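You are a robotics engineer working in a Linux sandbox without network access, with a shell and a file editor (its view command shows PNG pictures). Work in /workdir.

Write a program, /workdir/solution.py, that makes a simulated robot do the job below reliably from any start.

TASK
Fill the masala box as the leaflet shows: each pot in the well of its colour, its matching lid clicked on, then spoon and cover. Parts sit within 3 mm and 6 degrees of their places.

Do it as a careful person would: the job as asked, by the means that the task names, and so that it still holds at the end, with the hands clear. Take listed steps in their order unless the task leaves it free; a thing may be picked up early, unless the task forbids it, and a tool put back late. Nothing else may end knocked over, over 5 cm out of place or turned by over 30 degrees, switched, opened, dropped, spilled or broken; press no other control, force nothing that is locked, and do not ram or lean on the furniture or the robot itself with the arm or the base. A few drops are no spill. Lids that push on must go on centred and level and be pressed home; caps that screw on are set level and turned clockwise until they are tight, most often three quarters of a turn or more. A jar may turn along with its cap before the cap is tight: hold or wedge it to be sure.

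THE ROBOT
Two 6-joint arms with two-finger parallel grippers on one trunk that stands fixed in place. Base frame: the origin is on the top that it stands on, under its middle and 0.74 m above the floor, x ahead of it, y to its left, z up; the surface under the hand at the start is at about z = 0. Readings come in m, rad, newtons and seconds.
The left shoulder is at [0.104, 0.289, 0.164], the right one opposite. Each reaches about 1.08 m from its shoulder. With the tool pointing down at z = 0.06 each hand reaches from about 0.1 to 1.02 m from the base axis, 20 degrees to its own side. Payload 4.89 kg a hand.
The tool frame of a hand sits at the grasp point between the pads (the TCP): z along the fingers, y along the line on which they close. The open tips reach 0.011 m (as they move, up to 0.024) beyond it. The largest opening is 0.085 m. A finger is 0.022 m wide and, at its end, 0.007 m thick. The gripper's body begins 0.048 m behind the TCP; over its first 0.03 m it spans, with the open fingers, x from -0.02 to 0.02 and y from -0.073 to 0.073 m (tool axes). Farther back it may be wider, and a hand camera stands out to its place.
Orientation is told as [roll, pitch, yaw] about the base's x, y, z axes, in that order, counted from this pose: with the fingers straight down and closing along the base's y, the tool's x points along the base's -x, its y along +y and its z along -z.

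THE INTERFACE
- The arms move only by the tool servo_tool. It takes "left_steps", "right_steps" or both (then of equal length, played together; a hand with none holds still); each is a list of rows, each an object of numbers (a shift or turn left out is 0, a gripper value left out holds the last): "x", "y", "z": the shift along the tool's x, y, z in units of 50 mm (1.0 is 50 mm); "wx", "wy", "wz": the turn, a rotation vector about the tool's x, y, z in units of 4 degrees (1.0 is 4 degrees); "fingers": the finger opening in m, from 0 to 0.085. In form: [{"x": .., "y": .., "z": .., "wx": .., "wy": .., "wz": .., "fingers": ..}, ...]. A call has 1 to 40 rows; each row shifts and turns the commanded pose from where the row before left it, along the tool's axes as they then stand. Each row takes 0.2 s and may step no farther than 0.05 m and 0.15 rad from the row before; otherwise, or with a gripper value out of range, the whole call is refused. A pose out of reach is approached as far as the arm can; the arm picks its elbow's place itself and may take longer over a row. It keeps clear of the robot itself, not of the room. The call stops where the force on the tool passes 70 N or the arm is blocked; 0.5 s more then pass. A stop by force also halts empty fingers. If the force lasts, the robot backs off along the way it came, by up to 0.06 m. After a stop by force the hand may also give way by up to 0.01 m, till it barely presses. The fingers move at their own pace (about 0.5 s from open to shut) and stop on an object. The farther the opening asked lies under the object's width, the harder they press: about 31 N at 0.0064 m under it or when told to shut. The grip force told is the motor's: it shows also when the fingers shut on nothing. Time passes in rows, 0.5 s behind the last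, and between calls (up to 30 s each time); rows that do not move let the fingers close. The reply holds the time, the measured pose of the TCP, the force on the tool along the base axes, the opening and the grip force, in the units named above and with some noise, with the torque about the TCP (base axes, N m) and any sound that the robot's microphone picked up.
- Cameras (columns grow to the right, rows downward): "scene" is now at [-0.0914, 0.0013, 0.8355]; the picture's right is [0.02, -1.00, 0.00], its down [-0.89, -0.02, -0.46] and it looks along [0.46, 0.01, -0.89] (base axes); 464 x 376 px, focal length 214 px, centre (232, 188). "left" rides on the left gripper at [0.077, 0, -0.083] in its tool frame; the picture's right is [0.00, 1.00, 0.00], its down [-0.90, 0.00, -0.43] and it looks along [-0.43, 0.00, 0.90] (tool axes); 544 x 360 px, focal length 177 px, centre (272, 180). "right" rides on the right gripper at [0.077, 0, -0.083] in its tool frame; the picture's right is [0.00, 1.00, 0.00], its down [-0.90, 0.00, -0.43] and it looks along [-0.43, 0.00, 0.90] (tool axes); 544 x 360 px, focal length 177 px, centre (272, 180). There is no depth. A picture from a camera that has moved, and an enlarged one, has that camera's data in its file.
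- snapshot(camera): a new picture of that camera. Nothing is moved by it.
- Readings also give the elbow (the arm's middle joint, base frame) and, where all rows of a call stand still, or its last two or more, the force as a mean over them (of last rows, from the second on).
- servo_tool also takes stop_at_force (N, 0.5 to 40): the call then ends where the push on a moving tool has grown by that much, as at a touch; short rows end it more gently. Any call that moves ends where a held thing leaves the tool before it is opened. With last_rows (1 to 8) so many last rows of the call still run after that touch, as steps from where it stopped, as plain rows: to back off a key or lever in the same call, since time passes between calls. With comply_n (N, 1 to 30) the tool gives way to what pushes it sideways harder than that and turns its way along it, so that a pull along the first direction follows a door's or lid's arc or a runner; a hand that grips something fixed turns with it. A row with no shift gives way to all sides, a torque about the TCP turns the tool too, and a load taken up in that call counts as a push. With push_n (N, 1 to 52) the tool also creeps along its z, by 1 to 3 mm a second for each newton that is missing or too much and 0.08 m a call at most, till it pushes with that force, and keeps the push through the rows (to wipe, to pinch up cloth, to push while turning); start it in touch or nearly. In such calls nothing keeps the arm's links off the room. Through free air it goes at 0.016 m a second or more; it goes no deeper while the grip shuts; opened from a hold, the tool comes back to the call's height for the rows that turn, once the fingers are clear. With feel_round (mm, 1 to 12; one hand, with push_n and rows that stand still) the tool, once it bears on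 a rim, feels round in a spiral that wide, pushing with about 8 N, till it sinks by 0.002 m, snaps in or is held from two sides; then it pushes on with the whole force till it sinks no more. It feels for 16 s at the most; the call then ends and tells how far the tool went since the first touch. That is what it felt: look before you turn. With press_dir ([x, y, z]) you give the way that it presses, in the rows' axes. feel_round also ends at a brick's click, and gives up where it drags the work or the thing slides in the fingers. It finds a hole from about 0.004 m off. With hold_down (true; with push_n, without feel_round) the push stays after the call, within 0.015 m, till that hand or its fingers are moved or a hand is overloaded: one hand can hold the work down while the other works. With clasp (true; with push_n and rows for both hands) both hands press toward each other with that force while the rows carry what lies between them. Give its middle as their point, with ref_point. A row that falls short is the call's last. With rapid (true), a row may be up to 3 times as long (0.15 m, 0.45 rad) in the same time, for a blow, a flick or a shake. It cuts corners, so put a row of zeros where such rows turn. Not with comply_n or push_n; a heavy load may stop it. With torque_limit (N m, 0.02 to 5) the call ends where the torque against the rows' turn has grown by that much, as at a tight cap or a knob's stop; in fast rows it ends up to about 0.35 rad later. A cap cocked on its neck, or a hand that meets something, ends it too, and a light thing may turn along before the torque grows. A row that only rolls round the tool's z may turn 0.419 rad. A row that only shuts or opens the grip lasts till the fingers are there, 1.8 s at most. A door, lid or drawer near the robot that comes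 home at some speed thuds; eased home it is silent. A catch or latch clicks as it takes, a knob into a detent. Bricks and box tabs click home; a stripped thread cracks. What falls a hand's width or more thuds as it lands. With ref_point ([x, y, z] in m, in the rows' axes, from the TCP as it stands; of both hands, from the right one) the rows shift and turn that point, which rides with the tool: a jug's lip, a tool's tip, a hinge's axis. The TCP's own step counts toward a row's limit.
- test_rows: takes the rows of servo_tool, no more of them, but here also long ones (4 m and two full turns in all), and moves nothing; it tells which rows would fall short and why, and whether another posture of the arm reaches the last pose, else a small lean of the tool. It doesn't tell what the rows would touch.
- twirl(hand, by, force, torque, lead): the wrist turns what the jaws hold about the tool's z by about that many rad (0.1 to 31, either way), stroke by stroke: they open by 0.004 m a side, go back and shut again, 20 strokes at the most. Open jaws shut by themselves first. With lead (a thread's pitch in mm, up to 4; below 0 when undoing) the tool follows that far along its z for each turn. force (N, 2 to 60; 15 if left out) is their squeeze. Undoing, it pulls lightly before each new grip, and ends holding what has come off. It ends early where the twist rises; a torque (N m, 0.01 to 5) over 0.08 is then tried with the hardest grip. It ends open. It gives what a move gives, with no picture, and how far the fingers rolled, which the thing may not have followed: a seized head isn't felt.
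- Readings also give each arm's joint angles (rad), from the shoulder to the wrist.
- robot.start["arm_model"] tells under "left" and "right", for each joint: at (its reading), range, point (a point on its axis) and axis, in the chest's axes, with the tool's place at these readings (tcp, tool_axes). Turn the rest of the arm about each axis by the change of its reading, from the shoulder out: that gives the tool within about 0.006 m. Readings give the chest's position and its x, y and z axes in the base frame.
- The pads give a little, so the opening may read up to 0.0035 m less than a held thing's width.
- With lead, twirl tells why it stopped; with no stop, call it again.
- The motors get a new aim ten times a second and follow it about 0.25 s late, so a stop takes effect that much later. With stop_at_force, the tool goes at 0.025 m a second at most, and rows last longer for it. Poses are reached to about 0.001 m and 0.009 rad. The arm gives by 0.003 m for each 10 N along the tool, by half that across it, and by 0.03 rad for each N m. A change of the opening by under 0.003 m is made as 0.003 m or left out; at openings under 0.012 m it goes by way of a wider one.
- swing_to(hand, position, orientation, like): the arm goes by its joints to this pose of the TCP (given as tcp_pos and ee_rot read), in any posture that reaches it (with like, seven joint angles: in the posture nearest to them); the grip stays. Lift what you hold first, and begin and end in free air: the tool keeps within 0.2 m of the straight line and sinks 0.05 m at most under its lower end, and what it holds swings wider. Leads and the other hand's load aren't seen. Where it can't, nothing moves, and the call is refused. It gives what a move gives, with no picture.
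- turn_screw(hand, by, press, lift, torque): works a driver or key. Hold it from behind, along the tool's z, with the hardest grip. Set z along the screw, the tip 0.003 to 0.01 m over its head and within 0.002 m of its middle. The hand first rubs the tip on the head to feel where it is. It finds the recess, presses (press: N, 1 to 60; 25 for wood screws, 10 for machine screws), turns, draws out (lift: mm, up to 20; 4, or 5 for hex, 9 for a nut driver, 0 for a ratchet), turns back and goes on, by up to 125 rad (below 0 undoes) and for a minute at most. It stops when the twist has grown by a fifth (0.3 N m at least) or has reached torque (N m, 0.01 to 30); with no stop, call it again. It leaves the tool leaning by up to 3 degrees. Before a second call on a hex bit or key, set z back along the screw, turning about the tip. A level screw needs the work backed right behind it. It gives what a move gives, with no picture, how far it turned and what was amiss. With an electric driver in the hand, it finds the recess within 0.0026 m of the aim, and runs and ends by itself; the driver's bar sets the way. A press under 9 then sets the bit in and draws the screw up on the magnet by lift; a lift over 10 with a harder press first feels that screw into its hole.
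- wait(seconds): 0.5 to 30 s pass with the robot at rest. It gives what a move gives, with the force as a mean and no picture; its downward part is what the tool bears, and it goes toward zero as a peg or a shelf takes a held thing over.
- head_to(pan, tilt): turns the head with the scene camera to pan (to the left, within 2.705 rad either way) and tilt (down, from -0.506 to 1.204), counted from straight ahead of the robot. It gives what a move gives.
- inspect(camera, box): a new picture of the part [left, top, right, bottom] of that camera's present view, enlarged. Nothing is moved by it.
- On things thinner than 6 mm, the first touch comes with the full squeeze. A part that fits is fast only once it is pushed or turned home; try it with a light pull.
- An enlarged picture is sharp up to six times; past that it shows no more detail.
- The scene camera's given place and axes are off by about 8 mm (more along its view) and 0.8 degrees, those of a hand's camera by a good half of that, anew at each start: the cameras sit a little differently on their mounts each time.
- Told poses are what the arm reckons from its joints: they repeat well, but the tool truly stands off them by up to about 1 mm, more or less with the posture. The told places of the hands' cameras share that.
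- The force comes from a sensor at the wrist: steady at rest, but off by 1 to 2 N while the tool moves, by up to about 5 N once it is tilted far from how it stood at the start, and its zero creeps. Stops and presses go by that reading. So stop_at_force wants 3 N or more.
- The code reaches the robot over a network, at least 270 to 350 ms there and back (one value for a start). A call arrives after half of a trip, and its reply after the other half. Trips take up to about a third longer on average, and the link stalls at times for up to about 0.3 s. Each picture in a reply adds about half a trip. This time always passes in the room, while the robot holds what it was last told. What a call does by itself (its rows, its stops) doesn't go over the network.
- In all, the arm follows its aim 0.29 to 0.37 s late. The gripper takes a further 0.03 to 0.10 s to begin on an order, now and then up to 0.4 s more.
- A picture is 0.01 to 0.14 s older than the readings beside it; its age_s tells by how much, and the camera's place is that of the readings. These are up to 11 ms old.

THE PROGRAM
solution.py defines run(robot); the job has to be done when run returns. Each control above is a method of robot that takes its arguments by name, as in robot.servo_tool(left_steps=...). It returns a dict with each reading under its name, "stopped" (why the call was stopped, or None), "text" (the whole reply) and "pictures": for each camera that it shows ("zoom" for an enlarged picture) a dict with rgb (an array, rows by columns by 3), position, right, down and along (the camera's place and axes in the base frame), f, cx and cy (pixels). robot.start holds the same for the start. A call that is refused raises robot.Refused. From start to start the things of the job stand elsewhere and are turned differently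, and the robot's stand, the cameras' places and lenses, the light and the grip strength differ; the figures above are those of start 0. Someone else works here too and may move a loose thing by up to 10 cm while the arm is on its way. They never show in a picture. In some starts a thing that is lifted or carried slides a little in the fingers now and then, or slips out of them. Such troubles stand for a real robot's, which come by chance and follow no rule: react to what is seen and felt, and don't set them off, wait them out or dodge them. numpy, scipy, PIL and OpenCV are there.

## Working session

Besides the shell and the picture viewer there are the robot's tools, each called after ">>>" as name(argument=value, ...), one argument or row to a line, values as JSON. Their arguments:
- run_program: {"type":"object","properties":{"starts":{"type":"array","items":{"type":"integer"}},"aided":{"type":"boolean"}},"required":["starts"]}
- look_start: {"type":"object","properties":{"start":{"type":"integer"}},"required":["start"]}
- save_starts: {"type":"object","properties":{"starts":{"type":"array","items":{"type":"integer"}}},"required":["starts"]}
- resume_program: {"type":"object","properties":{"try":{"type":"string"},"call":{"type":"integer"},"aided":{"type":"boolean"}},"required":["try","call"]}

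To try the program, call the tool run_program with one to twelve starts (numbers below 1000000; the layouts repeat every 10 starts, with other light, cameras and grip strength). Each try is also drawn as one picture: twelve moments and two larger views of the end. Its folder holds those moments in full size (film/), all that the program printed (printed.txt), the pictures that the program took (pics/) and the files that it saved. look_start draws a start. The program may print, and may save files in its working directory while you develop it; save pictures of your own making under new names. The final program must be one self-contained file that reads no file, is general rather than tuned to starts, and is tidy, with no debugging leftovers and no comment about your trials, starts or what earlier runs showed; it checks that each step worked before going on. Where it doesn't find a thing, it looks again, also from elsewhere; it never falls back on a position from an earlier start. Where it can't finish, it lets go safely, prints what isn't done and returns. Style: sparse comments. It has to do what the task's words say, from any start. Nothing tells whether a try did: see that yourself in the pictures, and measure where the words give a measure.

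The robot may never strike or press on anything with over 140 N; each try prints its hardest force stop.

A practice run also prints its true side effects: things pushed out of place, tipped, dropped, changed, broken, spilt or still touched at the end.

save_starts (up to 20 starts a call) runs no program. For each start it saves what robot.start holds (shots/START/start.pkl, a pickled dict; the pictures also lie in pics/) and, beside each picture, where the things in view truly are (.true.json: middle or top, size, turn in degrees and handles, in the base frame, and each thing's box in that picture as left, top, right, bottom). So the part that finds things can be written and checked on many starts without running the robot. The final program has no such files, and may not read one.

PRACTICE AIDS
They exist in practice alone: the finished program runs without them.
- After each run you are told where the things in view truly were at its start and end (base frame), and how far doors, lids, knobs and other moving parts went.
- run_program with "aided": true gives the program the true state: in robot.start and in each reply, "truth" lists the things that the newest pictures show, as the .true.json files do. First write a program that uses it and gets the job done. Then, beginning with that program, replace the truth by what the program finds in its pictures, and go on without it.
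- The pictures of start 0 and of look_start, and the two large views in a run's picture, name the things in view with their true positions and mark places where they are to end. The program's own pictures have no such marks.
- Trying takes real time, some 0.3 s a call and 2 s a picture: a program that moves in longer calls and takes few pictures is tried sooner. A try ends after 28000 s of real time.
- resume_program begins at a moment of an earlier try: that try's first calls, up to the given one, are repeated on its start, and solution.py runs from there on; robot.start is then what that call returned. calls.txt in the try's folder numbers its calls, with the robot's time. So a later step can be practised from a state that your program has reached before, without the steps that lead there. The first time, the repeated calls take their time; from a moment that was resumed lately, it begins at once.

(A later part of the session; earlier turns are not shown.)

```bash
cd /workdir; cat src/c_arm.py
```

```text
# Moving

def tip_reach(gap):
    """How far the finger tips stand out beyond the TCP."""
    return np.interp(gap, (0.014, 0.03, 0.046, 0.053, 0.063, 0.085), (0.0242, 0.0234, 0.0216, 0.0204, 0.018, 0.0108))


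def finger_blocks(gap):
    """The fingers and the palm as boxes (low and high corner) in the hand's frame."""
    y, z = gap / 2, -tip_reach(gap)
    finger = np.array([[(-0.011, y, z), (0.011, y + 0.0075, z + 0.019)],
                       [(-0.011, y, z + 0.019), (0.011, y + 0.014, z + 0.038)],
                       [(-0.02, y - 0.002, z + 0.036), (0.02, 0.05 + 0.27 * gap, 0.078)]])
    return np.sort(np.vstack([finger, finger * (1, -1, 1), [[(-0.03, -0.045, 0.055), (0.03, 0.045, 0.08)]]]), axis=1)


def hand_blocks(gaps):
    """The fingers at each of these openings, the wrist and the camera."""
    body = [[(-0.045, -0.045, 0.06), (0.045, 0.045, 0.3)], [(-0.105, -0.045, 0.065), (-0.03, 0.045, 0.13)]]
    return np.vstack([body] + [finger_blocks(gap) for gap in gaps])


def hand_skin(blocks):
    return np.vstack([list(itertools.product(*(np.linspace(a, b, int((b - a) / 0.007) + 2) for a, b in block.T)))
                      for block in blocks])


def clearance(hand, blocks, points):
    """The least distance from the hand's blocks to these points, or to a plane just under the table."""
    floor = hand[2, 3] + (blocks * hand[2, :3]).min(1).sum(1).min() + 0.003
    local = apply(np.linalg.inv(hand), points)
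    local = local[(np.abs(local[:, :2]) < 0.12).all(1) & (local[:, 2] > -0.04)]
    outside = np.maximum(blocks[:, :1] - local, local - blocks[:, 1:])
    return (np.linalg.norm(outside.clip(0), axis=2) + outside.max(2).clip(max=0)).min(initial=floor)


class Arm:
    WRIST, SIDE_STEP, NEAREST, TURN_LIMIT = 0.242, 0.134, 0.255, 2.9
    STEP = np.repeat([0.001, np.radians(0.5)], 3)
    EYE = frame((-0.077, 0, 0.083), np.pi / 2) @ twist((0, 0, 0, np.radians(154.46), 0, 0))

    def __init__(self, robot, side):
        self.robot, self.side, self.sign = robot, side, 1 if side == "left" else -1
        self.foot = np.add(robot.start["chest position"], robot.start["arm_model"][side]["point"][0])[:2]
        self.camera, self.bias, self.eye, self.heard = Camera(), np.zeros(3), self.EYE, ""
        self.ties = np.c_[np.diag([0.25, 0.25, 0.1, 0.1, 0.1]), np.zeros(5)]
        self.lens = View(robot.start["pictures"][side], self.camera)
        self.note(robot.start)
        self.sight(self.lens)

    def note(self, reply, aim=None):
        """Take the readings. The motors follow their aim in whole steps, so the aim is kept beside the pose."""
        turn = Rotation.from_euler("xyz", reply[self.side + "_ee_rot"]).as_rotvec()
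        self.reading = np.array(reply[self.side + "_tcp_pos"])
        self.pose = twist((*(self.reading + self.bias), *turn))
        lead = np.zeros(6) if aim is None else np.clip(offset(self.pose, aim), -self.STEP, self.STEP)
        self.aim = self.pose @ twist(0.8 * lead)
        self.gap = reply[self.side + "_finger_gap"]
        self.heard += str(reply.get("heard") or "")

    def sight(self, view):
        """Fit how the camera's told place differs from the readings: by a level shift and by one in the hand."""
        pose = view.told @ np.linalg.inv(self.EYE)
        self.ties = np.vstack([self.ties, np.c_[np.eye(3, 2), pose[:3, :3], pose[:3, 3] - self.reading]])
        shifts = np.linalg.lstsq(self.ties[:, :5], self.ties[:, 5], rcond=None)[0]
        bias, self.eye = np.r_[shifts[:2], 0], frame(shifts[2:]) @ self.EYE
        self.pose, self.aim, self.bias = view.told @ np.linalg.inv(self.eye), shifted(self.aim, bias - self.bias), bias

    def look(self, points=None):
        """A picture from the hand's camera, enlarged round these points, with the fingers masked."""
        if points is None:
            picture = self.robot.snapshot(camera=self.side)["pictures"][self.side]
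        else:
            self.lens.told = self.pose @ self.eye
            picture = self.robot.inspect(camera=self.side, box=self.lens.window(points))["pictures"]["zoom"]
        view = View(picture, self.camera)
        self.sight(view)
        return view.without(self.pose, [brick(low - 0.0007, high + 0.0007) for low, high in finger_blocks(self.gap)])

    @staticmethod
    def row(before, after):
        step = offset(before, after) * np.r_[TOOL_AXES / 0.05, TOOL_AXES / np.radians(4)]
        return dict(zip(("x", "y", "z", "wx", "wy", "wz"), map(float, step)))

    def play(self, rows, aim=None, **options):
        reply = self.robot.servo_tool(**{self.side + "_steps": rows}, **options)
        self.note(reply, None if reply["stopped"] else aim)
        return reply["stopped"]

    def grip(self, opening):
        self.play([{"fingers": float(opening)}], self.aim)

    def move(self, *poses, step=0.049, fingers=None, **options):
        """Go through these poses in straight lines. Gives the reason if it was stopped."""
        way = [self.aim]
        for pose in poses:
            start, delta = way[-1], offset(way[-1], pose)
            count = int(max(np.linalg.norm(delta[:3]) / step, np.linalg.norm(delta[3:]) / 0.14)) + 1
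            way += [start @ twist(delta * share) for share in np.arange(1, count + 1) / count]
        extra = {} if fingers is None else {"fingers": float(fingers)}
        for first in range(0, len(way) - 1, 40):
            some = way[first:first + 41]
            if stopped := self.play([self.row(a, b) | extra for a, b in itertools.pairwise(some)], some[-1], **options):
                return stopped
        return None

    def reach(self, *poses, **options):
        stopped = self.move(*poses, **options)
        miss = offset(self.pose, poses[-1])
        if stopped or np.linalg.norm(miss[:3]) > 0.006 or np.linalg.norm(miss[3:]) > 0.05:
            raise Setback(f"the {self.side} hand did not arrive ({stopped or 'it fell short'})")

    def trim(self, pose, held):
        """Make up for a motor step by which the held part misses its place."""
        steps = np.round(((pose - self.pose) @ held)[:3, 3] @ self.pose[:3, :3] / self.STEP[:3])
        if steps[:2].any():
            self.move(self.aim @ frame(steps * self.STEP[:3]))

    def holds(self, kind):
        return abs(self.gap - kind.width) < 0.004

    def beyond_shoulder(self, pose, radius):
        """The pose shifted outward till a load of this radius is clear of the arm's own shoulder."""
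        out = pose[:2, 3] - self.foot
        return shifted(pose, (*out * max(0, (self.SIDE_STEP + radius) / np.linalg.norm(out) - 1), 0))

    def wrist(self, pose):
        return pose[:2, 3] + self.WRIST * pose[:2, 2] - self.foot

    def plane(self, wrist):
        """The heading at which the last joint is in the middle of its range."""
        return np.arctan2(wrist[1], wrist[0]) + self.sign * np.arcsin(min(1, self.SIDE_STEP / np.linalg.norm(wrist)))

    def posture(self, pose):
        wrist = self.wrist(pose)
        return np.r_[wrist, pose[2, 3], wrap(heading(pose) - self.plane(wrist)), leaning(pose)]

    def suits(self, pose):
        posture = self.posture(pose)
        return np.linalg.norm(posture[:2]) >= self.NEAREST and abs(posture[3]) < self.TURN_LIMIT

    def route(self, goal, height):
        """A way up to a safe height, round the front of the arm's own foot and down to the goal."""
        ends = [raised(pose, max(0, height - pose[2, 3])) for pose in (self.aim, goal)]
        a, b = map(self.posture, ends)
        nearest = min(0.29, np.linalg.norm(a[:2]), np.linalg.norm(b[:2]))
        count = int(max(np.linalg.norm((b - a)[:3]) / 0.035, np.abs(b - a)[3:].max() / 0.11)) + 1
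        bulge = 0.2 * max(0, abs(np.arctan2(a[1], a[0]) - np.arctan2(b[1], b[0])) - 2)
        way = []
        for share in np.arange(1, count) / count:
            values = a + share * (b - a)
            wrist = values[:2] + (bulge * np.sin(np.pi * share), 0)
            wrist *= max(1, nearest / np.linalg.norm(wrist))
            pose = frame((0, 0, 0), self.plane(wrist) + values[3], *values[4:])
            way.append(shifted(pose, (*(wrist - self.wrist(pose)), values[2])))
        return [ends[0], *way, ends[1], goal]

    def travel(self, goal, height=0.12, **options):
        self.reach(*self.route(goal, height), **options)

    def can_go(self, *poses):
        way = [self.aim, *self.route(poses[0], 0.12)[:-1:3], *poses]
        rows = [self.row(a, b) for a, b in itertools.pairwise(way)]
        return "fall short" not in self.robot.test_rows(**{self.side + "_steps": rows})["text"]
```

```bash
cd /workdir; sed -n 1,400p src/d_job.py
```

```text
# The job

class Part:
    def __init__(self, kind, colour=""):
        self.kind, self.colour = kind, colour
        self.seat = frame((*WELLS.get(colour, SLOT if kind is SPOON else (0, 0)), kind.seat))
        self.opening = kind.width + (0.016 if kind is COVER else 0.011)
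        self.fingers = hand_blocks((self.opening, kind.width))
        self.pose = None  # where it was last seen
        self.held = None  # its pose in the hand
        self.seated = None  # its pose in the box
        self.lost = True  # it has to be looked for
        self.fallen = False  # it may lie in any way
        self.clicked = False
        self.setbacks, self.presses, self.tried = 0, 0, []

    def __str__(self):
        return f"{self.colour} {self.kind.name}".strip()

    @property
    def done(self):
        return self.seated is not None and (self.clicked or self.kind is not LID)

    def sunk_outline(self, eye):
        curve = self.kind.outline(eye)
        return curve[curve[:, 2] + self.kind.seat >= BLOCK_TOP]

    def spans(self, across):
        return across, across, 0, 0, 0, 0 if self.colour else across / self.kind.radius

    def looks_right(self, views, found, least=SURE):
        if found.support < least or not self.colour:
            return found.support >= least
        gaps = colour_gaps(views, self.kind, found.pose)
        return gaps[self.colour] < min(0.4, *gaps.values()) + 0.1

    def surroundings(self, pose, margin):
        return apply(pose, drum(self.kind.radius + margin, self.kind.height))

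    def turned(self, pose):
        """The pose, turned about the part's axis in each way that the fingers can close on it."""
        count = {POT: 36, LID: 36, SPOON: 2, COVER: 4}[self.kind]
        return [pose @ frame(yaw=turn) for turn in np.arange(count) * 2 * np.pi / count]

    def grasps(self):
        """Hands that take the part as it lies, how far off its middle, and whether they leave its top free.

        A leaning hand takes it near the pads' lower corner. A fallen part may have room on one side only. A fallen
        spoon may be taken anywhere along its handle, which is square and so can be held on its side too.
        """
        kind, lying = self.kind, self.pose
        if kind is SPOON and abs(lying[2, 1]) > 0.7:
            lying = lying @ frame(BAR_HALF * UP, roll=-np.copysign(np.pi / 2, lying[2, 1])) @ frame(-kind.hold * UP)
        tops = [(x, 0, kind.hold) for x in (np.arange(-4, 2) * 0.01 if kind is SPOON and self.fallen else [0])]
        foot = (-0.028 * (kind is SPOON), 0, kind.height - kind.hold)
        for pose, lean in itertools.product(self.turned(lying), LEANS):
            level, side = pitch(np.linalg.inv(pose)), np.clip(0.02 * lean, -0.007, 0.007)
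            rise = (0.011 - abs(side)) * abs(np.sin(lean)) - kind.depth
            for point in tops + [foot] * int(abs(wrap(level + lean)) > SIDEWAYS):
                tips = shifted(pose, lying[:3, :3] @ point) @ frame(lean=level) @ frame(rise * UP, lean=lean)
                for aside in (0, -0.004, 0.004)[:(1 + 2 * self.fallen) * (tilt(tips) < STEEP)]:
                    hand = tips @ frame((-side, aside, tip_reach(kind.width)))
                    yield hand, abs(point[0]) + 20 * abs(aside), point is foot

    def end_grasps(self):
        """The same for a lying pot that is taken by its foot and rim, to be moved to where there is more room."""
        middle = apply(self.pose, [self.kind.height / 2 * UP])[0]
        for axis, lean in itertools.product((self.pose[:3, 2], -self.pose[:3, 2]), LEANS):
            hand = frame(middle, np.arctan2(-axis[0], axis[1]), roll=np.arcsin(axis[2])) @ frame(lean=lean)
            if self.kind is POT and tilt(hand) < STEEP:
                yield hand @ frame((0.008 + tip_reach(POT.height)) * UP), 0, False

    def top_grasps(self):
        lift = self.kind.hold - self.kind.depth + tip_reach(self.kind.width)
        return [pose @ frame(lift * UP) for pose in self.turned(self.pose)]

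    def in_hand(self, hand):
        """Its pose in a hand that closes on it; a round part is turned to lie along the hand's axes."""
        held = relative(hand, self.pose)
        held = held @ frame(yaw=np.arctan2(-held[1, 0], held[1, 1]) if self.colour else 0)
        return shifted(held, (0, -held[1, 3] - held[1, 2] * self.kind.height / 2, 0))

    def settings(self, pose, held):
        """The hands that set the part down there, in each heading that fits."""
        turns = np.arange(self.kind.turns) * 2 * np.pi / self.kind.turns
        return [pose @ frame(yaw=turn) @ np.linalg.inv(held) for turn in turns]

    def hover(self, hand):
        """From where both the held part and its seat are seen."""
        ahead = 0 if self.kind is COVER else 0.055
        return shifted(hand, frame(yaw=heading(hand))[:3, :3] @ (ahead, 0, CARRY - self.kind.seat))


def approach(hand):
    """From where the part is looked at, down to where it is taken."""
    up = hand[2, :3] * (1, 0, 1)
    above = hand @ frame(0.022 * up / np.linalg.norm(up))
    return [above @ frame(0.05 * UP), above, hand]


class Job:
    def __init__(self, robot):
        self.robot = robot
        self.left, self.right = Arm(robot, "left"), Arm(robot, "right")
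        self.arm, self.idle = self.left, self.right
        self.pots, self.lids = ({colour: Part(kind, colour) for colour in WELLS} for kind in (POT, LID))
        self.spoon, self.cover = Part(SPOON), Part(COVER)
        self.small = [*self.pots.values(), *self.lids.values(), self.spoon]
        self.parts = [*self.small, self.cover]
        self.box = self.tray = self.cover_place = None

    def do(self):
        self.persist(self.glance)
        for arm in (self.right, self.left):
            self.work_with(arm)
            self.persist(self.adjust)
        self.fill()
        while not self.cover.done:
            self.attend(self.cover)
        self.park(self.arm)

    @staticmethod
    def persist(step):
        for attempt in range(3):
            with contextlib.suppress(Setback):
                return step(attempt)
        return step(3)

    def work_with(self, arm):
        if arm is not self.arm:
            self.park(self.arm)
            self.arm, self.idle = arm, self.arm

    def park(self, arm):
        """Lift an idle hand away. The right shoulder is turned back, since the left hand reaches across."""
        turn, z = (0.35, 0.63) if arm is self.right else (0, 0.45)
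        goal = frame((*arm.foot, z), turn) @ frame((0.4, -arm.sign * arm.SIDE_STEP, 0))
        self.persist(lambda attempt: arm.travel(goal, 0.36 if abs(arm.pose[1, 3]) > 0.5 else 0.2 + 0.04 * attempt))

    @staticmethod
    def stand_aside(arm, **options):
        arm.travel(frame((0.42, 0.9 * arm.foot[1], 0.48)), 0.3, **options)

    # Finding things

    def box_outline(self, eye):
        return box_outline(eye, [part for part in self.small if part.colour and part.seated is not None])

    def glance(self, attempt):
        """Find the box and the cover roughly with the head's camera."""
        picture = self.robot.start["pictures"]["scene"]
        if attempt:
            for arm in (self.left, self.right):
                self.stand_aside(arm)
            self.robot.head_to(pan=0.1 * attempt * (-1) ** attempt, tilt=1.1)
            picture = self.robot.snapshot(camera="scene")["pictures"]["scene"]
        views = [View(picture, Camera())]
        box = likeliest(fit(views, box_outline, pose, (0.006, 0.006, 0, 0, 0, 0.06), 0.003)
                        for pose in find_pattern(views, BOX_PATTERN, (0.3, 0), 0.45, count=2))
        if box.support < SURE:
            raise Setback("the box was not found")
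        balance(views, box.pose)
        cover = likeliest(fit(views, cover_outline, pose, (0.009, 0.009, 0, 0, 0, 0.08), 0.003)
                          for pose in find_pattern(views, COVER_PATTERN, (0.3, -0.3), 0.4, count=4)
                          if apart(pose, box.pose) > 2 * BLOCK_HALF)
        if cover.support < 0.3:
            raise Setback("the cover was not found")
        self.box = box.pose
        self.cover.pose = self.cover_place = cover.pose

    def behind(self, view):
        """The view with what the hand holds masked."""
        for part in self.parts:
            if part.held is not None:
                view = view.without(self.arm.pose @ part.held, pieces(part.kind))
        return view

    def seek(self, outline, pattern, last, rise=0.0, lean=0.0):
        """Find the box or the cover near where it was, allowing for this much height and tilt."""
        spans, step = (0.009, 0.009, rise, lean, lean, 0.03), 0.005 if lean else 0.003
        for yaw, ahead in ((0, 0.04), (0.8, 0.08), (-0.8, 0.08), (0, -0.02)):
            hand = frame((*last[:2, 3], 0.24), yaw, 0.15) @ frame((ahead, 0, 0))
            if self.arm.suits(hand):
                self.arm.travel(hand, 0.2)
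                views = [self.behind(self.arm.look())]
                guesses = [fit(views, outline, levelled(last, 0), (0.12, 0.12, 0, 0, 0, 0.16), 0.004).pose,
                           *find_pattern(views, pattern, last[:2, 3], 0.3)]
                best = likeliest(fit(views, outline, pose, spans, step) for pose in guesses)
                if best.support > SURE:
                    return best.pose if lean else levelled(best.pose, 0)
        raise Setback(f"the {pattern.name} was not found")

    def set_box(self, pose):
        self.box = pose
        for part in self.parts:
            if part.seated is not None:
                part.pose = pose @ part.seated

    def follow_box(self, views):
        """Confirm the box's pose in these views."""
        box = track(views, self.box_outline, self.box, [0, 1, 5], ((0.005, 0.005, 0, 0, 0, 0.03), 0.0012))
        if box.support < SURE:
            self.set_box(self.seek(self.box_outline, BOX_PATTERN, self.box))
            raise Setback("the box is not where it was")
        self.set_box(box.pose)

    def view_box(self, stands, radius):
        """Views of the box from these stands: heading, side step and height."""
        arm, views = self.arm, []
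        for yaw, side, z in stands:
            hand = frame((*self.box[:2, 3], z), arm.sign * yaw) @ frame((0.02, side, 0))
            if arm.suits(hand):
                arm.travel(hand, fingers=0.085)
                views.append(arm.look(apply(self.box, drum(radius, BLOCK_TOP))))
        return views

    def adjust(self, attempt):
        """Calibrate a hand's camera on the box. Till then, the camera may be well off along its view."""
        self.box = self.seek(box_outline, BOX_PATTERN, self.box, 0.021)
        stands = [(1.0, 0.04, 0.17), (1.0, -0.04, 0.13), (0, 0, 0.15), (-1.1, -0.04, 0.17), (-1.1, 0.04, 0.13)]
        views = self.view_box(np.add(stands, (-0.15 * attempt, 0, 0.01 * attempt)), 0.15)
        if len(views) >= 3:
            spans = 0.018, 0.018, 0.021, 0, 0, 0.03
            box = calibrate(views, [fit([view], box_outline, self.box, spans, 0.003, (3, 4)).pose for view in views])
            if min(rate([view], box_outline, box).support for view in views) > 0.6:
                self.box = box
                balance(views, box)
                return
        self.arm.camera.mount = np.eye(4)
        raise Setback(f"the {self.arm.side} camera's views of the box do not agree")

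    def in_seat(self, views, part):
        return fit(views, part.sunk_outline, self.box @ part.seat, part.spans(0.004 if part is self.spoon else 0.002))

    def sits(self, views, part, least=SURE):
        """Whether these views show the part in its seat (a lid: more clearly than the bare pot). Notes its pose.

        The spoon's slot has more play than is allowed; a spoon that lands too far along it is taken out again.
        """
        found = self.in_seat(views, part)
        miss = apart(self.box @ part.seat, found.pose)
        if part.kind is LID:
            least = max(least - 0.12, self.in_seat(views, self.pots[part.colour]).support)
        if not part.looks_right(views, found, least) or miss > (0.006 if part is self.spoon else 0.003):
            return False
        if part is not self.spoon or part.seated is not None or miss < 0.0022:
            part.seated = relative(self.box, found.pose)
        part.pose, part.lost, part.fallen = found.pose, False, False
        return part.seated is not None

    def audit(self):
        """See that the parts put in the box are still in their seats, unless a fallen one may hide them."""
        views = self.view_box([(0.4, 0, 0.18), (-0.9, 0, 0.18)], 0.19)
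        self.follow_box(views)
        for part in reversed(self.small):
            hidden = part.kind is POT and self.lids[part.colour].seated is not None
            hidden |= any(other.fallen for other in self.small)
            if part.seated is not None and not hidden and not self.sits(views, part):
                part.seated, part.lost = None, True
                part.setbacks += 1
        return views

    def view_table(self, stands, swing):
        """Views of the table from these stands: bearing and distance from the arm's foot."""
        arm, views = self.arm, []
        for bearing, radius in stands:
            lean = 0.35 if radius < 0.3 else 0.1
            hand = frame((*arm.foot, 0.19), bearing + swing * radius) @ frame((radius, 0, 0), lean=lean)
            if (self.tray is None or clearance(hand, hand_blocks([0.085]), self.leaflet()) > 0.01) and arm.can_go(hand):
                arm.travel(hand)
                views.append(arm.look(apply(hand @ arm.eye, [(-0.3, -0.27, 0.27), (0.3, 0.1, 0.27)])))
        return views

    def survey(self, attempt):
        """Look over the box and the table for all the small parts that stand upright, farther round if need be."""
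        self.work_with(self.left)
        box_views = self.audit()
        stands = [(-1.3, 0.24), (-0.6, 0.24), (0.25, 0.24), (0.05, 0.42), (-0.5, 0.42)]
        views = box_views + self.view_table(stands, np.sin(2.2 * attempt))
        self.take_stock(views)
        if attempt > 1 or any(part.lost and not part.fallen for part in self.small):
            self.take_stock(views + self.view_table([(-1.85, 0.24), (1.1, 0.22), (0.5, 0.32)], 0))
        for part in self.small:
            if part.lost and (part.kind is not LID or self.pots[part.colour].seated is not None):
                self.sits(box_views, part, 0.55)

    def in_reach(self, pose):
        """Whether a place is neither behind the leaflet's foot nor too far out to the side."""
        behind = pose[0, 3] > self.far_edge() and abs(pose[1, 3] - self.box[1, 3]) < 0.3
        return not behind and abs(pose[1, 3]) < SIDE_REACH

    def lies_free(self, pose):
        """Whether a place is on the table or tray, outside the box."""
        boxed = square(*relative(self.box, pose)[:2, 3], BOX_HALF + 0.005)
        return self.in_reach(pose) and not boxed and abs(pose[2, 3] - 0.001) < 0.008

    def take_stock(self, views):
        area = (0.28, 0.2), 0.45
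        tray = likeliest(fit(views, tray_outline, pose, (0.006, 0.006, 0, 0, 0, 0.05), 0.002)
                         for pose in find_pattern(views, TRAY_PATTERN, *area, count=2))
        self.tray = tray.pose if tray.support > SURE else self.tray
        loose = [part for part in self.small if part.seated is None]
        fits = [(fit(views, kind.outline, pose, (0.002, 0.002), 0.0015, (2,)), kind)
                for kind in (POT, LID) if any(part.kind is kind for part in loose)
                for pose in find_rounds(views, kind, *area, 0.002, 26) if self.lies_free(pose)]
        kept = []
        for found, kind in sorted(fits, key=lambda item: -item[0].support):
            alone = all(apart(found.pose, other.pose) > 0.04 for other, _, _ in kept)
            if found.support > 0.35 and self.lies_free(found.pose) and alone:
                kept.append((found, kind, colour_gaps(views, kind, found.pose)))
        merit = np.zeros((len(loose), len(kept)))
        for (row, part), (column, (found, kind, gaps)) in itertools.product(enumerate(loose), enumerate(kept)):
            if kind is part.kind:
                stayed = part.pose is not None and apart(part.pose, found.pose) < 0.01
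                merit[row, column] = max(0, found.support - gaps[part.colour] + 0.25 * stayed)
        seen = {loose[row]: kept[column][0].pose for row, column in zip(*linear_sum_assignment(-merit))
                if merit[row, column] > 0.15}
        if self.spoon in loose:
            fits = [fit(views, spoon_outline, pose @ frame(yaw=turn), (0.006, 0.003, 0, 0, 0, 0.08), 0.0015, (2,))
                    for pose in find_pattern(views, SPOON_PATTERN, *area, 0.002, 4) for turn in (0, np.pi)]
            if fits := [found for found in fits if found.support > SURE and self.lies_free(found.pose)]:
                seen[self.spoon] = likeliest(fits).pose
        for part in loose:
            part.pose, part.lost = seen.get(part, part.pose), part not in seen

    def look_round(self, centre, radius):
        """Slanting views of a place from four sides."""
        arm, views = self.arm, []
        for turn in np.array([2.3, 0.8, -0.8, -2.3]) * np.copysign(1, arm.posture(arm.pose)[3]):
            yaw = arm.plane(centre - arm.foot) + turn
            eye = np.clip(centre - 0.14 * frame(yaw=yaw)[:2, 0], (0.12, -0.45), (self.far_edge(), 0.55))
            hand = arm.beyond_shoulder(frame((*eye, 0.22), yaw) @ frame((0.077, 0, 0)), 0.14)
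            if arm.can_go(hand):
                arm.travel(hand, 0.22, fingers=0.085)
                views.append(arm.look(drum(radius, 0.08, centre)))
        return views

    def search(self, part, guess, half):
        """The poses in which a part is seen round a guess, likeliest first. The parts that are known are masked."""
        centre = apply(guess, [part.kind.height / 2 * UP])[0, :2]
        views = seen = self.look_round(centre, half + 0.05)
        for other in self.small:
            if other is not part and not other.lost:
                outline = other.kind.outline if other.seated is None else other.sunk_outline
                found = settle(seen, outline, other.pose, [0, 1], 0.002)
                if found.support > 0.55:
                    views = [view.without(found.pose, pieces(other.kind)) for view in views]
        guesses = [pose for pose in (guess, *scan(views, part.kind, part.colour, centre, half)[:3000])
                   if self.may_lie(part, pose)]
        return [found.pose for found in sightings(views, part.kind, guesses, 4 if half else 20)
                if found.evidence > 30 and self.may_lie(part, found.pose) and part.looks_right(views, found)]

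    def may_lie(self, part, pose):
        """Whether a pose is within reach and real: the box's edges can look like a spoon inside the wood."""
        x, y, z = apply(relative(self.box, pose), skin(SPOON)).T
        buried = part is self.spoon and (square(x, y, BLOCK_HALF) & (z < BLOCK_TOP - 0.003)).mean() > 0.1
        return self.in_reach(pose) and not buried

    def hunt(self, part, last):
        """Find a part that may lie in any way: where a survey saw it, where it was lost, then round that place."""
        guesses = [] if part.lost else [part.pose]
        centres = [last[:2, 3], *ring(0.22, 0, 6, last[:2, 3])[:, :2]]
        while guesses or centres:
            if not guesses:
                centre = np.minimum(centres.pop(0), (self.far_edge(), 0.55))
                for pose in self.search(part, frame((*centre, 0)), 0.144):
                    guesses += [pose] * (len(guesses) < 3 and all(apart(pose, other) > 0.03 for other in guesses))
            elif poses := self.search(part, guesses.pop(0), 0):
                part.pose = poses[0] if tilt(poses[0]) > 0.06 else levelled(poses[0])
                part.lost, part.fallen = False, True
                return
        part.pose, part.lost = last, True
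        raise Setback(f"the {part} was not found")

    def locate(self, part):
        if part is not self.cover:
            last = shifted(self.box, (0, 0.3, 0)) if part.pose is None else part.pose
            self.survey(part.setbacks)
            if part.lost or part.fallen:
                self.hunt(part, last)
            return
        self.work_with(self.right)
        if not part.fallen or not self.sits(self.view_box([(0, 0, 0.2)], 0.17), part):
            part.pose = self.seek(cover_outline, COVER_PATTERN, part.pose, 0.04 * part.fallen, 0.22 * part.fallen)
            part.lost, self.cover_place = False, self.cover_place if part.fallen else part.pose

    # Planning

    def far_edge(self):
        if self.tray is None:
            return self.box[0, 3] + 0.18
        return max(apply(self.tray, tray_outline(None)[:, :3])[:, 0].max(), self.box[0, 3] + BOX_HALF)

    def leaflet(self):
        """Points on the leaflet, which leans back behind the work."""
        y, z = ground((self.box[1, 3], 0), 0.3, 0.015).reshape(-1, 2).T
        return np.c_[self.far_edge() + 0.015 + 0.2 * z, y, z][z >= 0]
```

```bash
cd /workdir; sed -n 401,900p src/d_job.py
```

```text
    def obstacles(self, part):
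        """Points on everything but this part."""
        box = [slab(BLOCK_HALF, BLOCK_TOP, 0.006), rectangle(BOX_HALF, PLINTH_TOP, 0.005)[:, :3],
               rectangle(SLOT_HALF, RAIL_TOP, 0.004, SLOT)[:, :3]]
        clouds = [apply(self.box, np.vstack(box)), self.leaflet()]
        if self.tray is not None:
            clouds += [apply(self.tray, rectangle(np.subtract(TRAY_HALF, inset), TRAY_RIM, 0.003)[:, :3])
                       for inset in (0, 0.004)]
        return np.vstack(clouds + [apply(other.pose, skin(other.kind)) for other in self.parts
                                   if other is not part and other.pose is not None])

    def free_spots(self, part):
        spots = ground((0.33, self.box[1, 3] + 0.1), 0.33, 0.03).reshape(-1, 2)
        spots = spots[(spots[:, 0] > 0.22) & (spots[:, 0] < self.far_edge() - 0.06)]
        room = KDTree(self.obstacles(part)[:, :2]).query(spots)[0].clip(max=part.kind.radius + 0.04)
        return spots[np.argsort(0.05 * np.linalg.norm(spots - self.arm.pose[:2, 3], axis=1) - room)[:8]]

    @staticmethod
    def choose(arm, part, ways, points, costs=None):
        """Of these ways for the hand, the handiest with room round it that the arm can follow."""
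        options = []
        for way, cost in zip(ways, costs or itertools.repeat(0)):
            rooms = [clearance(pose, part.fingers, points) for pose in way if arm.suits(pose)]
            if len(rooms) == len(way) and rooms[0] > 0.003:
                hand, posture = way[-1], arm.posture(way[-1])
                repeats = sum(apart(hand, old) < 0.02 and tilt(relative(hand, old)) < 0.3
                              and abs(heading(relative(hand, old))) < 0.3 for old in part.tried)
                options.append((cost + 400 * max(0, 0.005 - min(rooms)) + 1.2 * tilt(hand) + 0.7 * repeats
                                + 20 * max(0, 0.285 - np.linalg.norm(posture[:2])) + 0.15 * abs(heading(hand))
                                + 0.05 * abs(posture[3] - arm.posture(arm.pose)[3]), way))
        for _, way in sorted(options, key=lambda option: option[0])[:30]:
            if arm.can_go(*way):
                part.tried.append(way[-1])
                return way[-1]
        raise NoWay(f"the hand cannot get there with the {part}")

    # Handling

    def fill(self):
        """Bring in the small parts in their order, till a last look shows them all in their seats."""
        while waiting := [part for part in self.small if not part.done]:
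            self.attend(max(waiting, key=lambda part: part.held is not None or part.fallen))
            if all(part.done for part in self.small):
                self.persist(lambda attempt: self.audit())

    def attend(self, part):
        """Take a part from where it stands as far as it will go."""
        try:
            if part.lost:
                self.locate(part)
            if part.seated is None:
                if part.held is None:
                    self.pick(part)
                if tilt(part.held) > SIDEWAYS:
                    self.hand_over(part)
                self.place(part)
                self.examine(part)
            if not part.done:
                self.click(part)
        except Setback as setback:
            part.setbacks += 1
            self.withdraw(part)
            if part.setbacks >= PATIENCE:
                raise
            if isinstance(setback, NoWay) or part.setbacks % 3 == 0:
                with contextlib.suppress(Setback):
                    if part.held is not None:
                        self.put_back(part)
                    elif part is self.spoon and not part.lost and part.pose[2, 3] < PLINTH_TOP:
                        self.draw_out(part)
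                part.lost |= part.held is None and part.seated is None

    def withdraw(self, part):
        arm = self.arm
        if part.held is not None and not arm.holds(part.kind):
            here = arm.pose @ part.held
            part.pose = shifted(here, np.clip((part.pose - here)[:3, 3], -0.05, 0.05))
            part.held, part.lost, part.fallen = None, True, True
        elif part.held is None and 0.004 < arm.gap < part.opening - 0.003:
            arm.grip(part.opening)
        if arm.pose[2, 3] < 0.12:
            arm.move(*approach(arm.aim)[1::-1], step=0.02)

    def spot(self, part, span):
        """Look closely at a part that lies as and where it was last seen."""
        def outline(eye):
            return (part.kind.outline(eye @ lying[:3, :3]).reshape(-1, 3) @ lying[:3, :3].T).reshape(-1, 6)

        lying = relative(levelled(part.pose), part.pose)
        views = [self.arm.look(part.surroundings(part.pose, span + 0.008))]
        loose = () if part.fallen else (2,)
        found = fit(views, outline, levelled(part.pose), part.spans(span), max(0.001, span / 6), loose)
        if not (found.support > 0.35 if part.fallen else part.looks_right(views, found)):
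            part.lost = True
            raise Setback(f"the {part} is not where it was")
        part.pose = found.pose @ lying

    def pick(self, part):
        far = part is self.cover or np.linalg.norm(part.pose[:2, 3] - self.left.foot) > 0.75
        self.work_with(arm := self.right if far else self.left)
        ways, costs = [], []
        for hand, off_middle, top_free in (*part.grasps(), *part.end_grasps()):
            held = relative(hand, part.pose)
            direct = tilt(held) < STEEP and any(map(arm.suits, part.settings(self.box @ part.seat, held)))
            ways.append(approach(hand))
            costs.append(10 * off_middle + (0 if direct else 0.8 if top_free else 2))
        grasp = relative(part.pose, self.choose(arm, part, ways, self.obstacles(part), costs))
        arm.travel(approach(part.pose @ grasp)[0], fingers=part.opening)
        self.spot(part, 0.006)
        _, above, hand = approach(part.pose @ grasp)
        arm.reach(above, stop_at_force=5)
        arm.move(hand, step=0.003, stop_at_force=4)
        if arm.pose[2, 3] > hand[2, 3] + 0.002:
            raise Setback(f"the fingers met something beside the {part}")
        self.spot(part, 0.003)
        self.close_on(arm, part)
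        away, above, _ = approach(arm.aim)
        arm.reach(above, arm.beyond_shoulder(away, part.kind.radius), step=0.02)

    @staticmethod
    def close_on(arm, part):
        held = part.in_hand(arm.pose)
        arm.grip(0)
        if not arm.holds(part.kind):
            part.lost = part.held is None
            raise Setback(f"the fingers missed the {part}")
        part.held, part.presses, part.tried = held, 0, []
        part.fallen = part.clicked = False

    def weigh_up(self, part, view):
        """See how the part lies in the fingers; it may have slid."""
        free = [0, 1, 2] if part.colour else [0, 1, 2, 5]
        if part is self.cover:
            searches = [((0.006, 0.006, 0.006, 0.02, 0.2, 0.04), 0.003)]
        else:
            searches = [((0.009, 0, 0.009, 0, swing), 0.0015) for swing in (0, 0.3)]
        found = track([view], part.kind.outline, self.arm.pose @ part.held, free, *searches)
        if not self.arm.holds(part.kind) or found.support < 0.3:
            raise Setback(f"the {part} was not seen in the fingers")
        part.held = relative(self.arm.pose, found.pose)

    def hand_over(self, part):
        """Pass a part that is held by its side or foot to the other hand, which takes it by its top."""
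        if round(part.held[1, 2]):
            raise NoWay(f"a finger covers the top of the {part}")
        giver, taker = self.arm, self.idle
        side = np.sign(pitch(part.held))
        offer = frame((0.355 - 0.025 * side, giver.sign * (0.025 - 0.085 * side), 0.35),
                      -side * giver.sign * np.pi / 4, side * np.pi / 2 - pitch(part.held))
        try:
            self.stand_aside(taker, fingers=part.opening)
            giver.travel(offer, 0.2)
            self.weigh_up(part, giver.look(part.surroundings(giver.pose @ part.held, 0.015)))
            part.pose = giver.pose @ part.held
            points = apply(giver.pose, hand_skin(part.fingers))
            ways = [[hand @ frame(0.06 * UP), hand] for hand in part.top_grasps()
                    if clearance(hand, part.fingers, points) > 0.002]
            grasp = relative(part.pose, self.choose(taker, part, ways, points))
            taker.travel(part.pose @ grasp @ frame(0.06 * UP))
            for span in (0.006, 0.003):
                views = [taker.look(part.surroundings(part.pose, 0.015))]
                found = track(views, part.kind.outline, part.pose, [0, 1, 2], ((span, span, span), 0.001))
                if found.support < 0.3:
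                    raise Setback(f"the {part} was not seen in the other hand")
                part.pose = found.pose
                taker.reach(part.pose @ grasp, step=0.01, stop_at_force=6)
            self.close_on(taker, part)
            giver.grip(part.opening)
            self.arm, self.idle = taker, giver
            taker.reach(taker.aim @ frame(0.07 * UP), step=0.015)
        except Setback:
            if self.idle is taker and apart(taker.pose, giver.pose) < 0.06:
                taker.grip(part.opening)
                taker.move(taker.aim @ frame(0.07 * UP), step=0.015)
            for arm in (taker, giver):
                self.stand_aside(arm)
            raise
        finally:
            self.park(self.idle)

    def place(self, part):
        arm = self.arm
        hands = [hand for hand in part.settings(self.box @ part.seat, part.held) if tilt(hand) < STEEP + 0.1]
        hand = self.choose(arm, part, [[part.hover(hand), hand] for hand in hands], self.obstacles(part))
        home, hover = relative(self.box, hand @ part.held), part.hover(hand)
        arm.travel(hover, hover[2, 3])
        view = arm.look(np.vstack([part.surroundings(arm.pose @ part.held, 0.01),
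                                   apply(self.box @ home, drum(0.07, 0.02))]))
        self.weigh_up(part, view)
        views = [self.behind(view)]
        self.follow_box(views)
        seat = self.box @ home
        if part.kind is LID:
            pot = self.pots[part.colour]
            if not self.sits(views, pot):
                raise Setback(f"the {pot} was not seen in its well")
            seat[:2, 3] = pot.pose[:2, 3]
        above = raised(seat @ np.linalg.inv(part.held), CARRY - part.kind.seat)
        arm.reach(above, step=0.03)
        arm.trim(above, part.held)
        self.lower(part, seat)
        self.let_go(part)

    def lower(self, part, seat):
        """Set the held part into its seat. Where it stands on the rim, feel round; the spoon would slide along."""
        arm, kind = self.arm, part.kind
        step, force = (0.002, 5) if kind is LID else (0.003, 7)
        arm.heard = ""
        arm.move(raised(arm.aim, kind.seat - CARRY - 0.002), step=step, stop_at_force=force)
        for width in (None,) if kind is SPOON else (2, 4, None):
            if not arm.holds(kind):
                raise Setback(f"the {part} slipped out")
            if (arm.pose @ part.held)[2, 3] < kind.seat + kind.astray:
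                return
            view = arm.look(part.surroundings(arm.pose @ part.held, 0.07))
            self.weigh_up(part, view)
            pose = arm.pose @ part.held
            if pose[2, 3] < kind.seat + kind.astray:
                return
            in_place = rate([self.behind(view)], self.box_outline, self.box).support > 0.3
            if not width or not in_place or pose[2, 3] > kind.rim + 0.003 or apart(pose, seat) > 0.003:
                raise Setback(f"the {part} did not go in")
            arm.play([{}] * 3, push_n=8, feel_round=width, press_dir=(-arm.pose[2, :3] * TOOL_AXES).tolist())

    def let_go(self, part):
        """Open the fingers and rise. The part counts as fallen till it is seen."""
        part.pose, part.held, part.lost, part.fallen = self.arm.pose @ part.held, None, True, True
        self.arm.grip(part.opening)
        self.arm.reach(*approach(self.arm.aim)[1::-1], step=0.03)

    def put_back(self, part):
        """Set the held part down in a free place, upright or tipping that way if it will go so, to take it anew."""
        arm, hands = self.arm, part.settings(self.cover_place, part.held)
        if part is not self.cover:
            lean = np.clip(-pitch(part.held), -0.58, 0.58) * (tilt(part.held) < SIDEWAYS)
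            roll = 0.65 * round(part.held[1, 2]) * (part is self.spoon)
            low = apply(frame(lean=lean, roll=roll) @ part.held, skin(part.kind))[:, 2].min()
            hands = [frame((*spot, 0.003 - low), arm.plane(spot - arm.foot) + turn, lean, roll)
                     for spot in self.free_spots(part) for turn in (-1.9, -1.2, 1.2, 1.9)]
        hand = self.choose(arm, part, [[raised(hand, CARRY), hand] for hand in hands], self.obstacles(part))
        arm.travel(raised(hand, CARRY), hand[2, 3] + CARRY)
        arm.move(raised(hand, -0.006), step=0.003, stop_at_force=5)
        if arm.pose[2, 3] > hand[2, 3] + 0.008 and part is not self.spoon:
            arm.move(raised(hand, CARRY))
            raise Setback(f"the place for the {part} is not free")
        self.let_go(part)
        part.fallen = tilt(part.pose) > 0.1

    def draw_out(self, spoon):
        """Slide the spoon away from what hems it in, with the shut finger tips on its handle."""
        def crowding(shift):
            way = body + np.linspace(0, shift, 9)[:, None]
            return np.sum((KDTree(points[:, :2]).query(way[..., :2])[0] + 0.002) ** -2)

        arm, points, body = self.arm, self.obstacles(spoon), apply(spoon.pose, skin(SPOON))
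        yaws = np.arctan2(*spoon.pose[1::-1, 0]) + np.arange(4) * np.pi / 2
        top = apply(spoon.pose, [BAR_HALF * UP])[0] + BAR_HALF * UP
        ways = [approach(frame(top, yaw, lean) @ frame((-0.011 * np.sign(lean), 0, tip_reach(0))))
                for yaw in yaws for lean in (0, 0.3, -0.3, 0.55, -0.55)]
        hand = self.choose(arm, spoon, ways, points)
        arm.travel(approach(hand)[0], fingers=0)
        arm.reach(raised(hand, 0.012), stop_at_force=4)
        arm.move(raised(hand, -0.006), step=0.002, stop_at_force=3)
        shift = min((0.04 * frame(yaw=yaw)[:3, 0] for yaw in yaws), key=crowding)
        arm.move(raised(arm.pose, -0.0025))
        arm.move(shifted(arm.aim, shift), step=0.005, stop_at_force=15)
        arm.move(raised(arm.pose, 0.07))
        spoon.fallen = True

    def examine(self, part):
        """See from above whether the part sits in its seat."""
        part.seated, part.lost, part.fallen = None, True, True
        views = [self.arm.look(part.surroundings(part.pose, 0 if part is self.cover else 0.06))]
        self.follow_box([views[0].without(part.pose, pieces(part.kind))])
        if not self.sits(views, part):
            raise Setback(f"the {part} does not sit in its place")

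    def click(self, lid):
        """Press a lid home with the shut finger tips. One that is home already bears them without a click."""
        def press(yaw):
            return frame((*lid.pose[:2, 3], LID.seat + LID.height + tip_reach(0)), yaw)

        arm = self.arm
        if arm.gap < LID.width or tilt(arm.pose) > 0.05 or apart(arm.pose, lid.pose) > 0.01:
            ways = [approach(press(yaw)) for yaw in np.arange(-3, 3.1, 0.5)]
            arm.travel(approach(self.choose(arm, lid, ways, self.obstacles(lid)))[0], fingers=lid.opening)
            self.examine(lid)
        hand = press(heading(arm.pose))
        arm.reach(raised(hand, 0.02), fingers=0)
        arm.move(raised(hand, -0.006), step=0.002, stop_at_force=3)
        proud = abs(arm.pose[2, 3] - hand[2, 3])
        if proud < 0.003:
            arm.play([{"z": 0.04}] * 6 + [{}] * 3)
            if "snap" not in arm.heard:
                arm.play([{"z": 0.04}] * 3 + [{}] * 3)
                lid.presses += proud < 0.002
        arm.move(raised(arm.pose, 0.05))
        if "snap" not in arm.heard and lid.presses < 2:
            raise Setback(f"the {lid} did not click")
        lid.clicked, arm.heard = True, ""

    def give_up(self):
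        """Set down what is held and lift the hands clear."""
        arm = self.arm
        for part in self.parts:
            if part.held is not None:
                with contextlib.suppress(Setback):
                    self.put_back(part)
            if part.held is not None:
                arm.move(raised(arm.pose, -arm.pose[2, 3]), step=0.003, stop_at_force=5)
                arm.grip(part.opening)
        arm.move(raised(arm.pose, max(0, 0.2 - arm.pose[2, 3])))


def run(robot):
    job = Job(robot)
    try:
        job.do()
    except (Setback, robot.Refused) as reason:
        job.give_up()
        undone = ", ".join(str(part) for part in job.parts if not part.done)
        print(f"Stopped: {reason}. Not done: {undone or 'nothing'}.")
    else:
        print("The box is filled and covered.")
```

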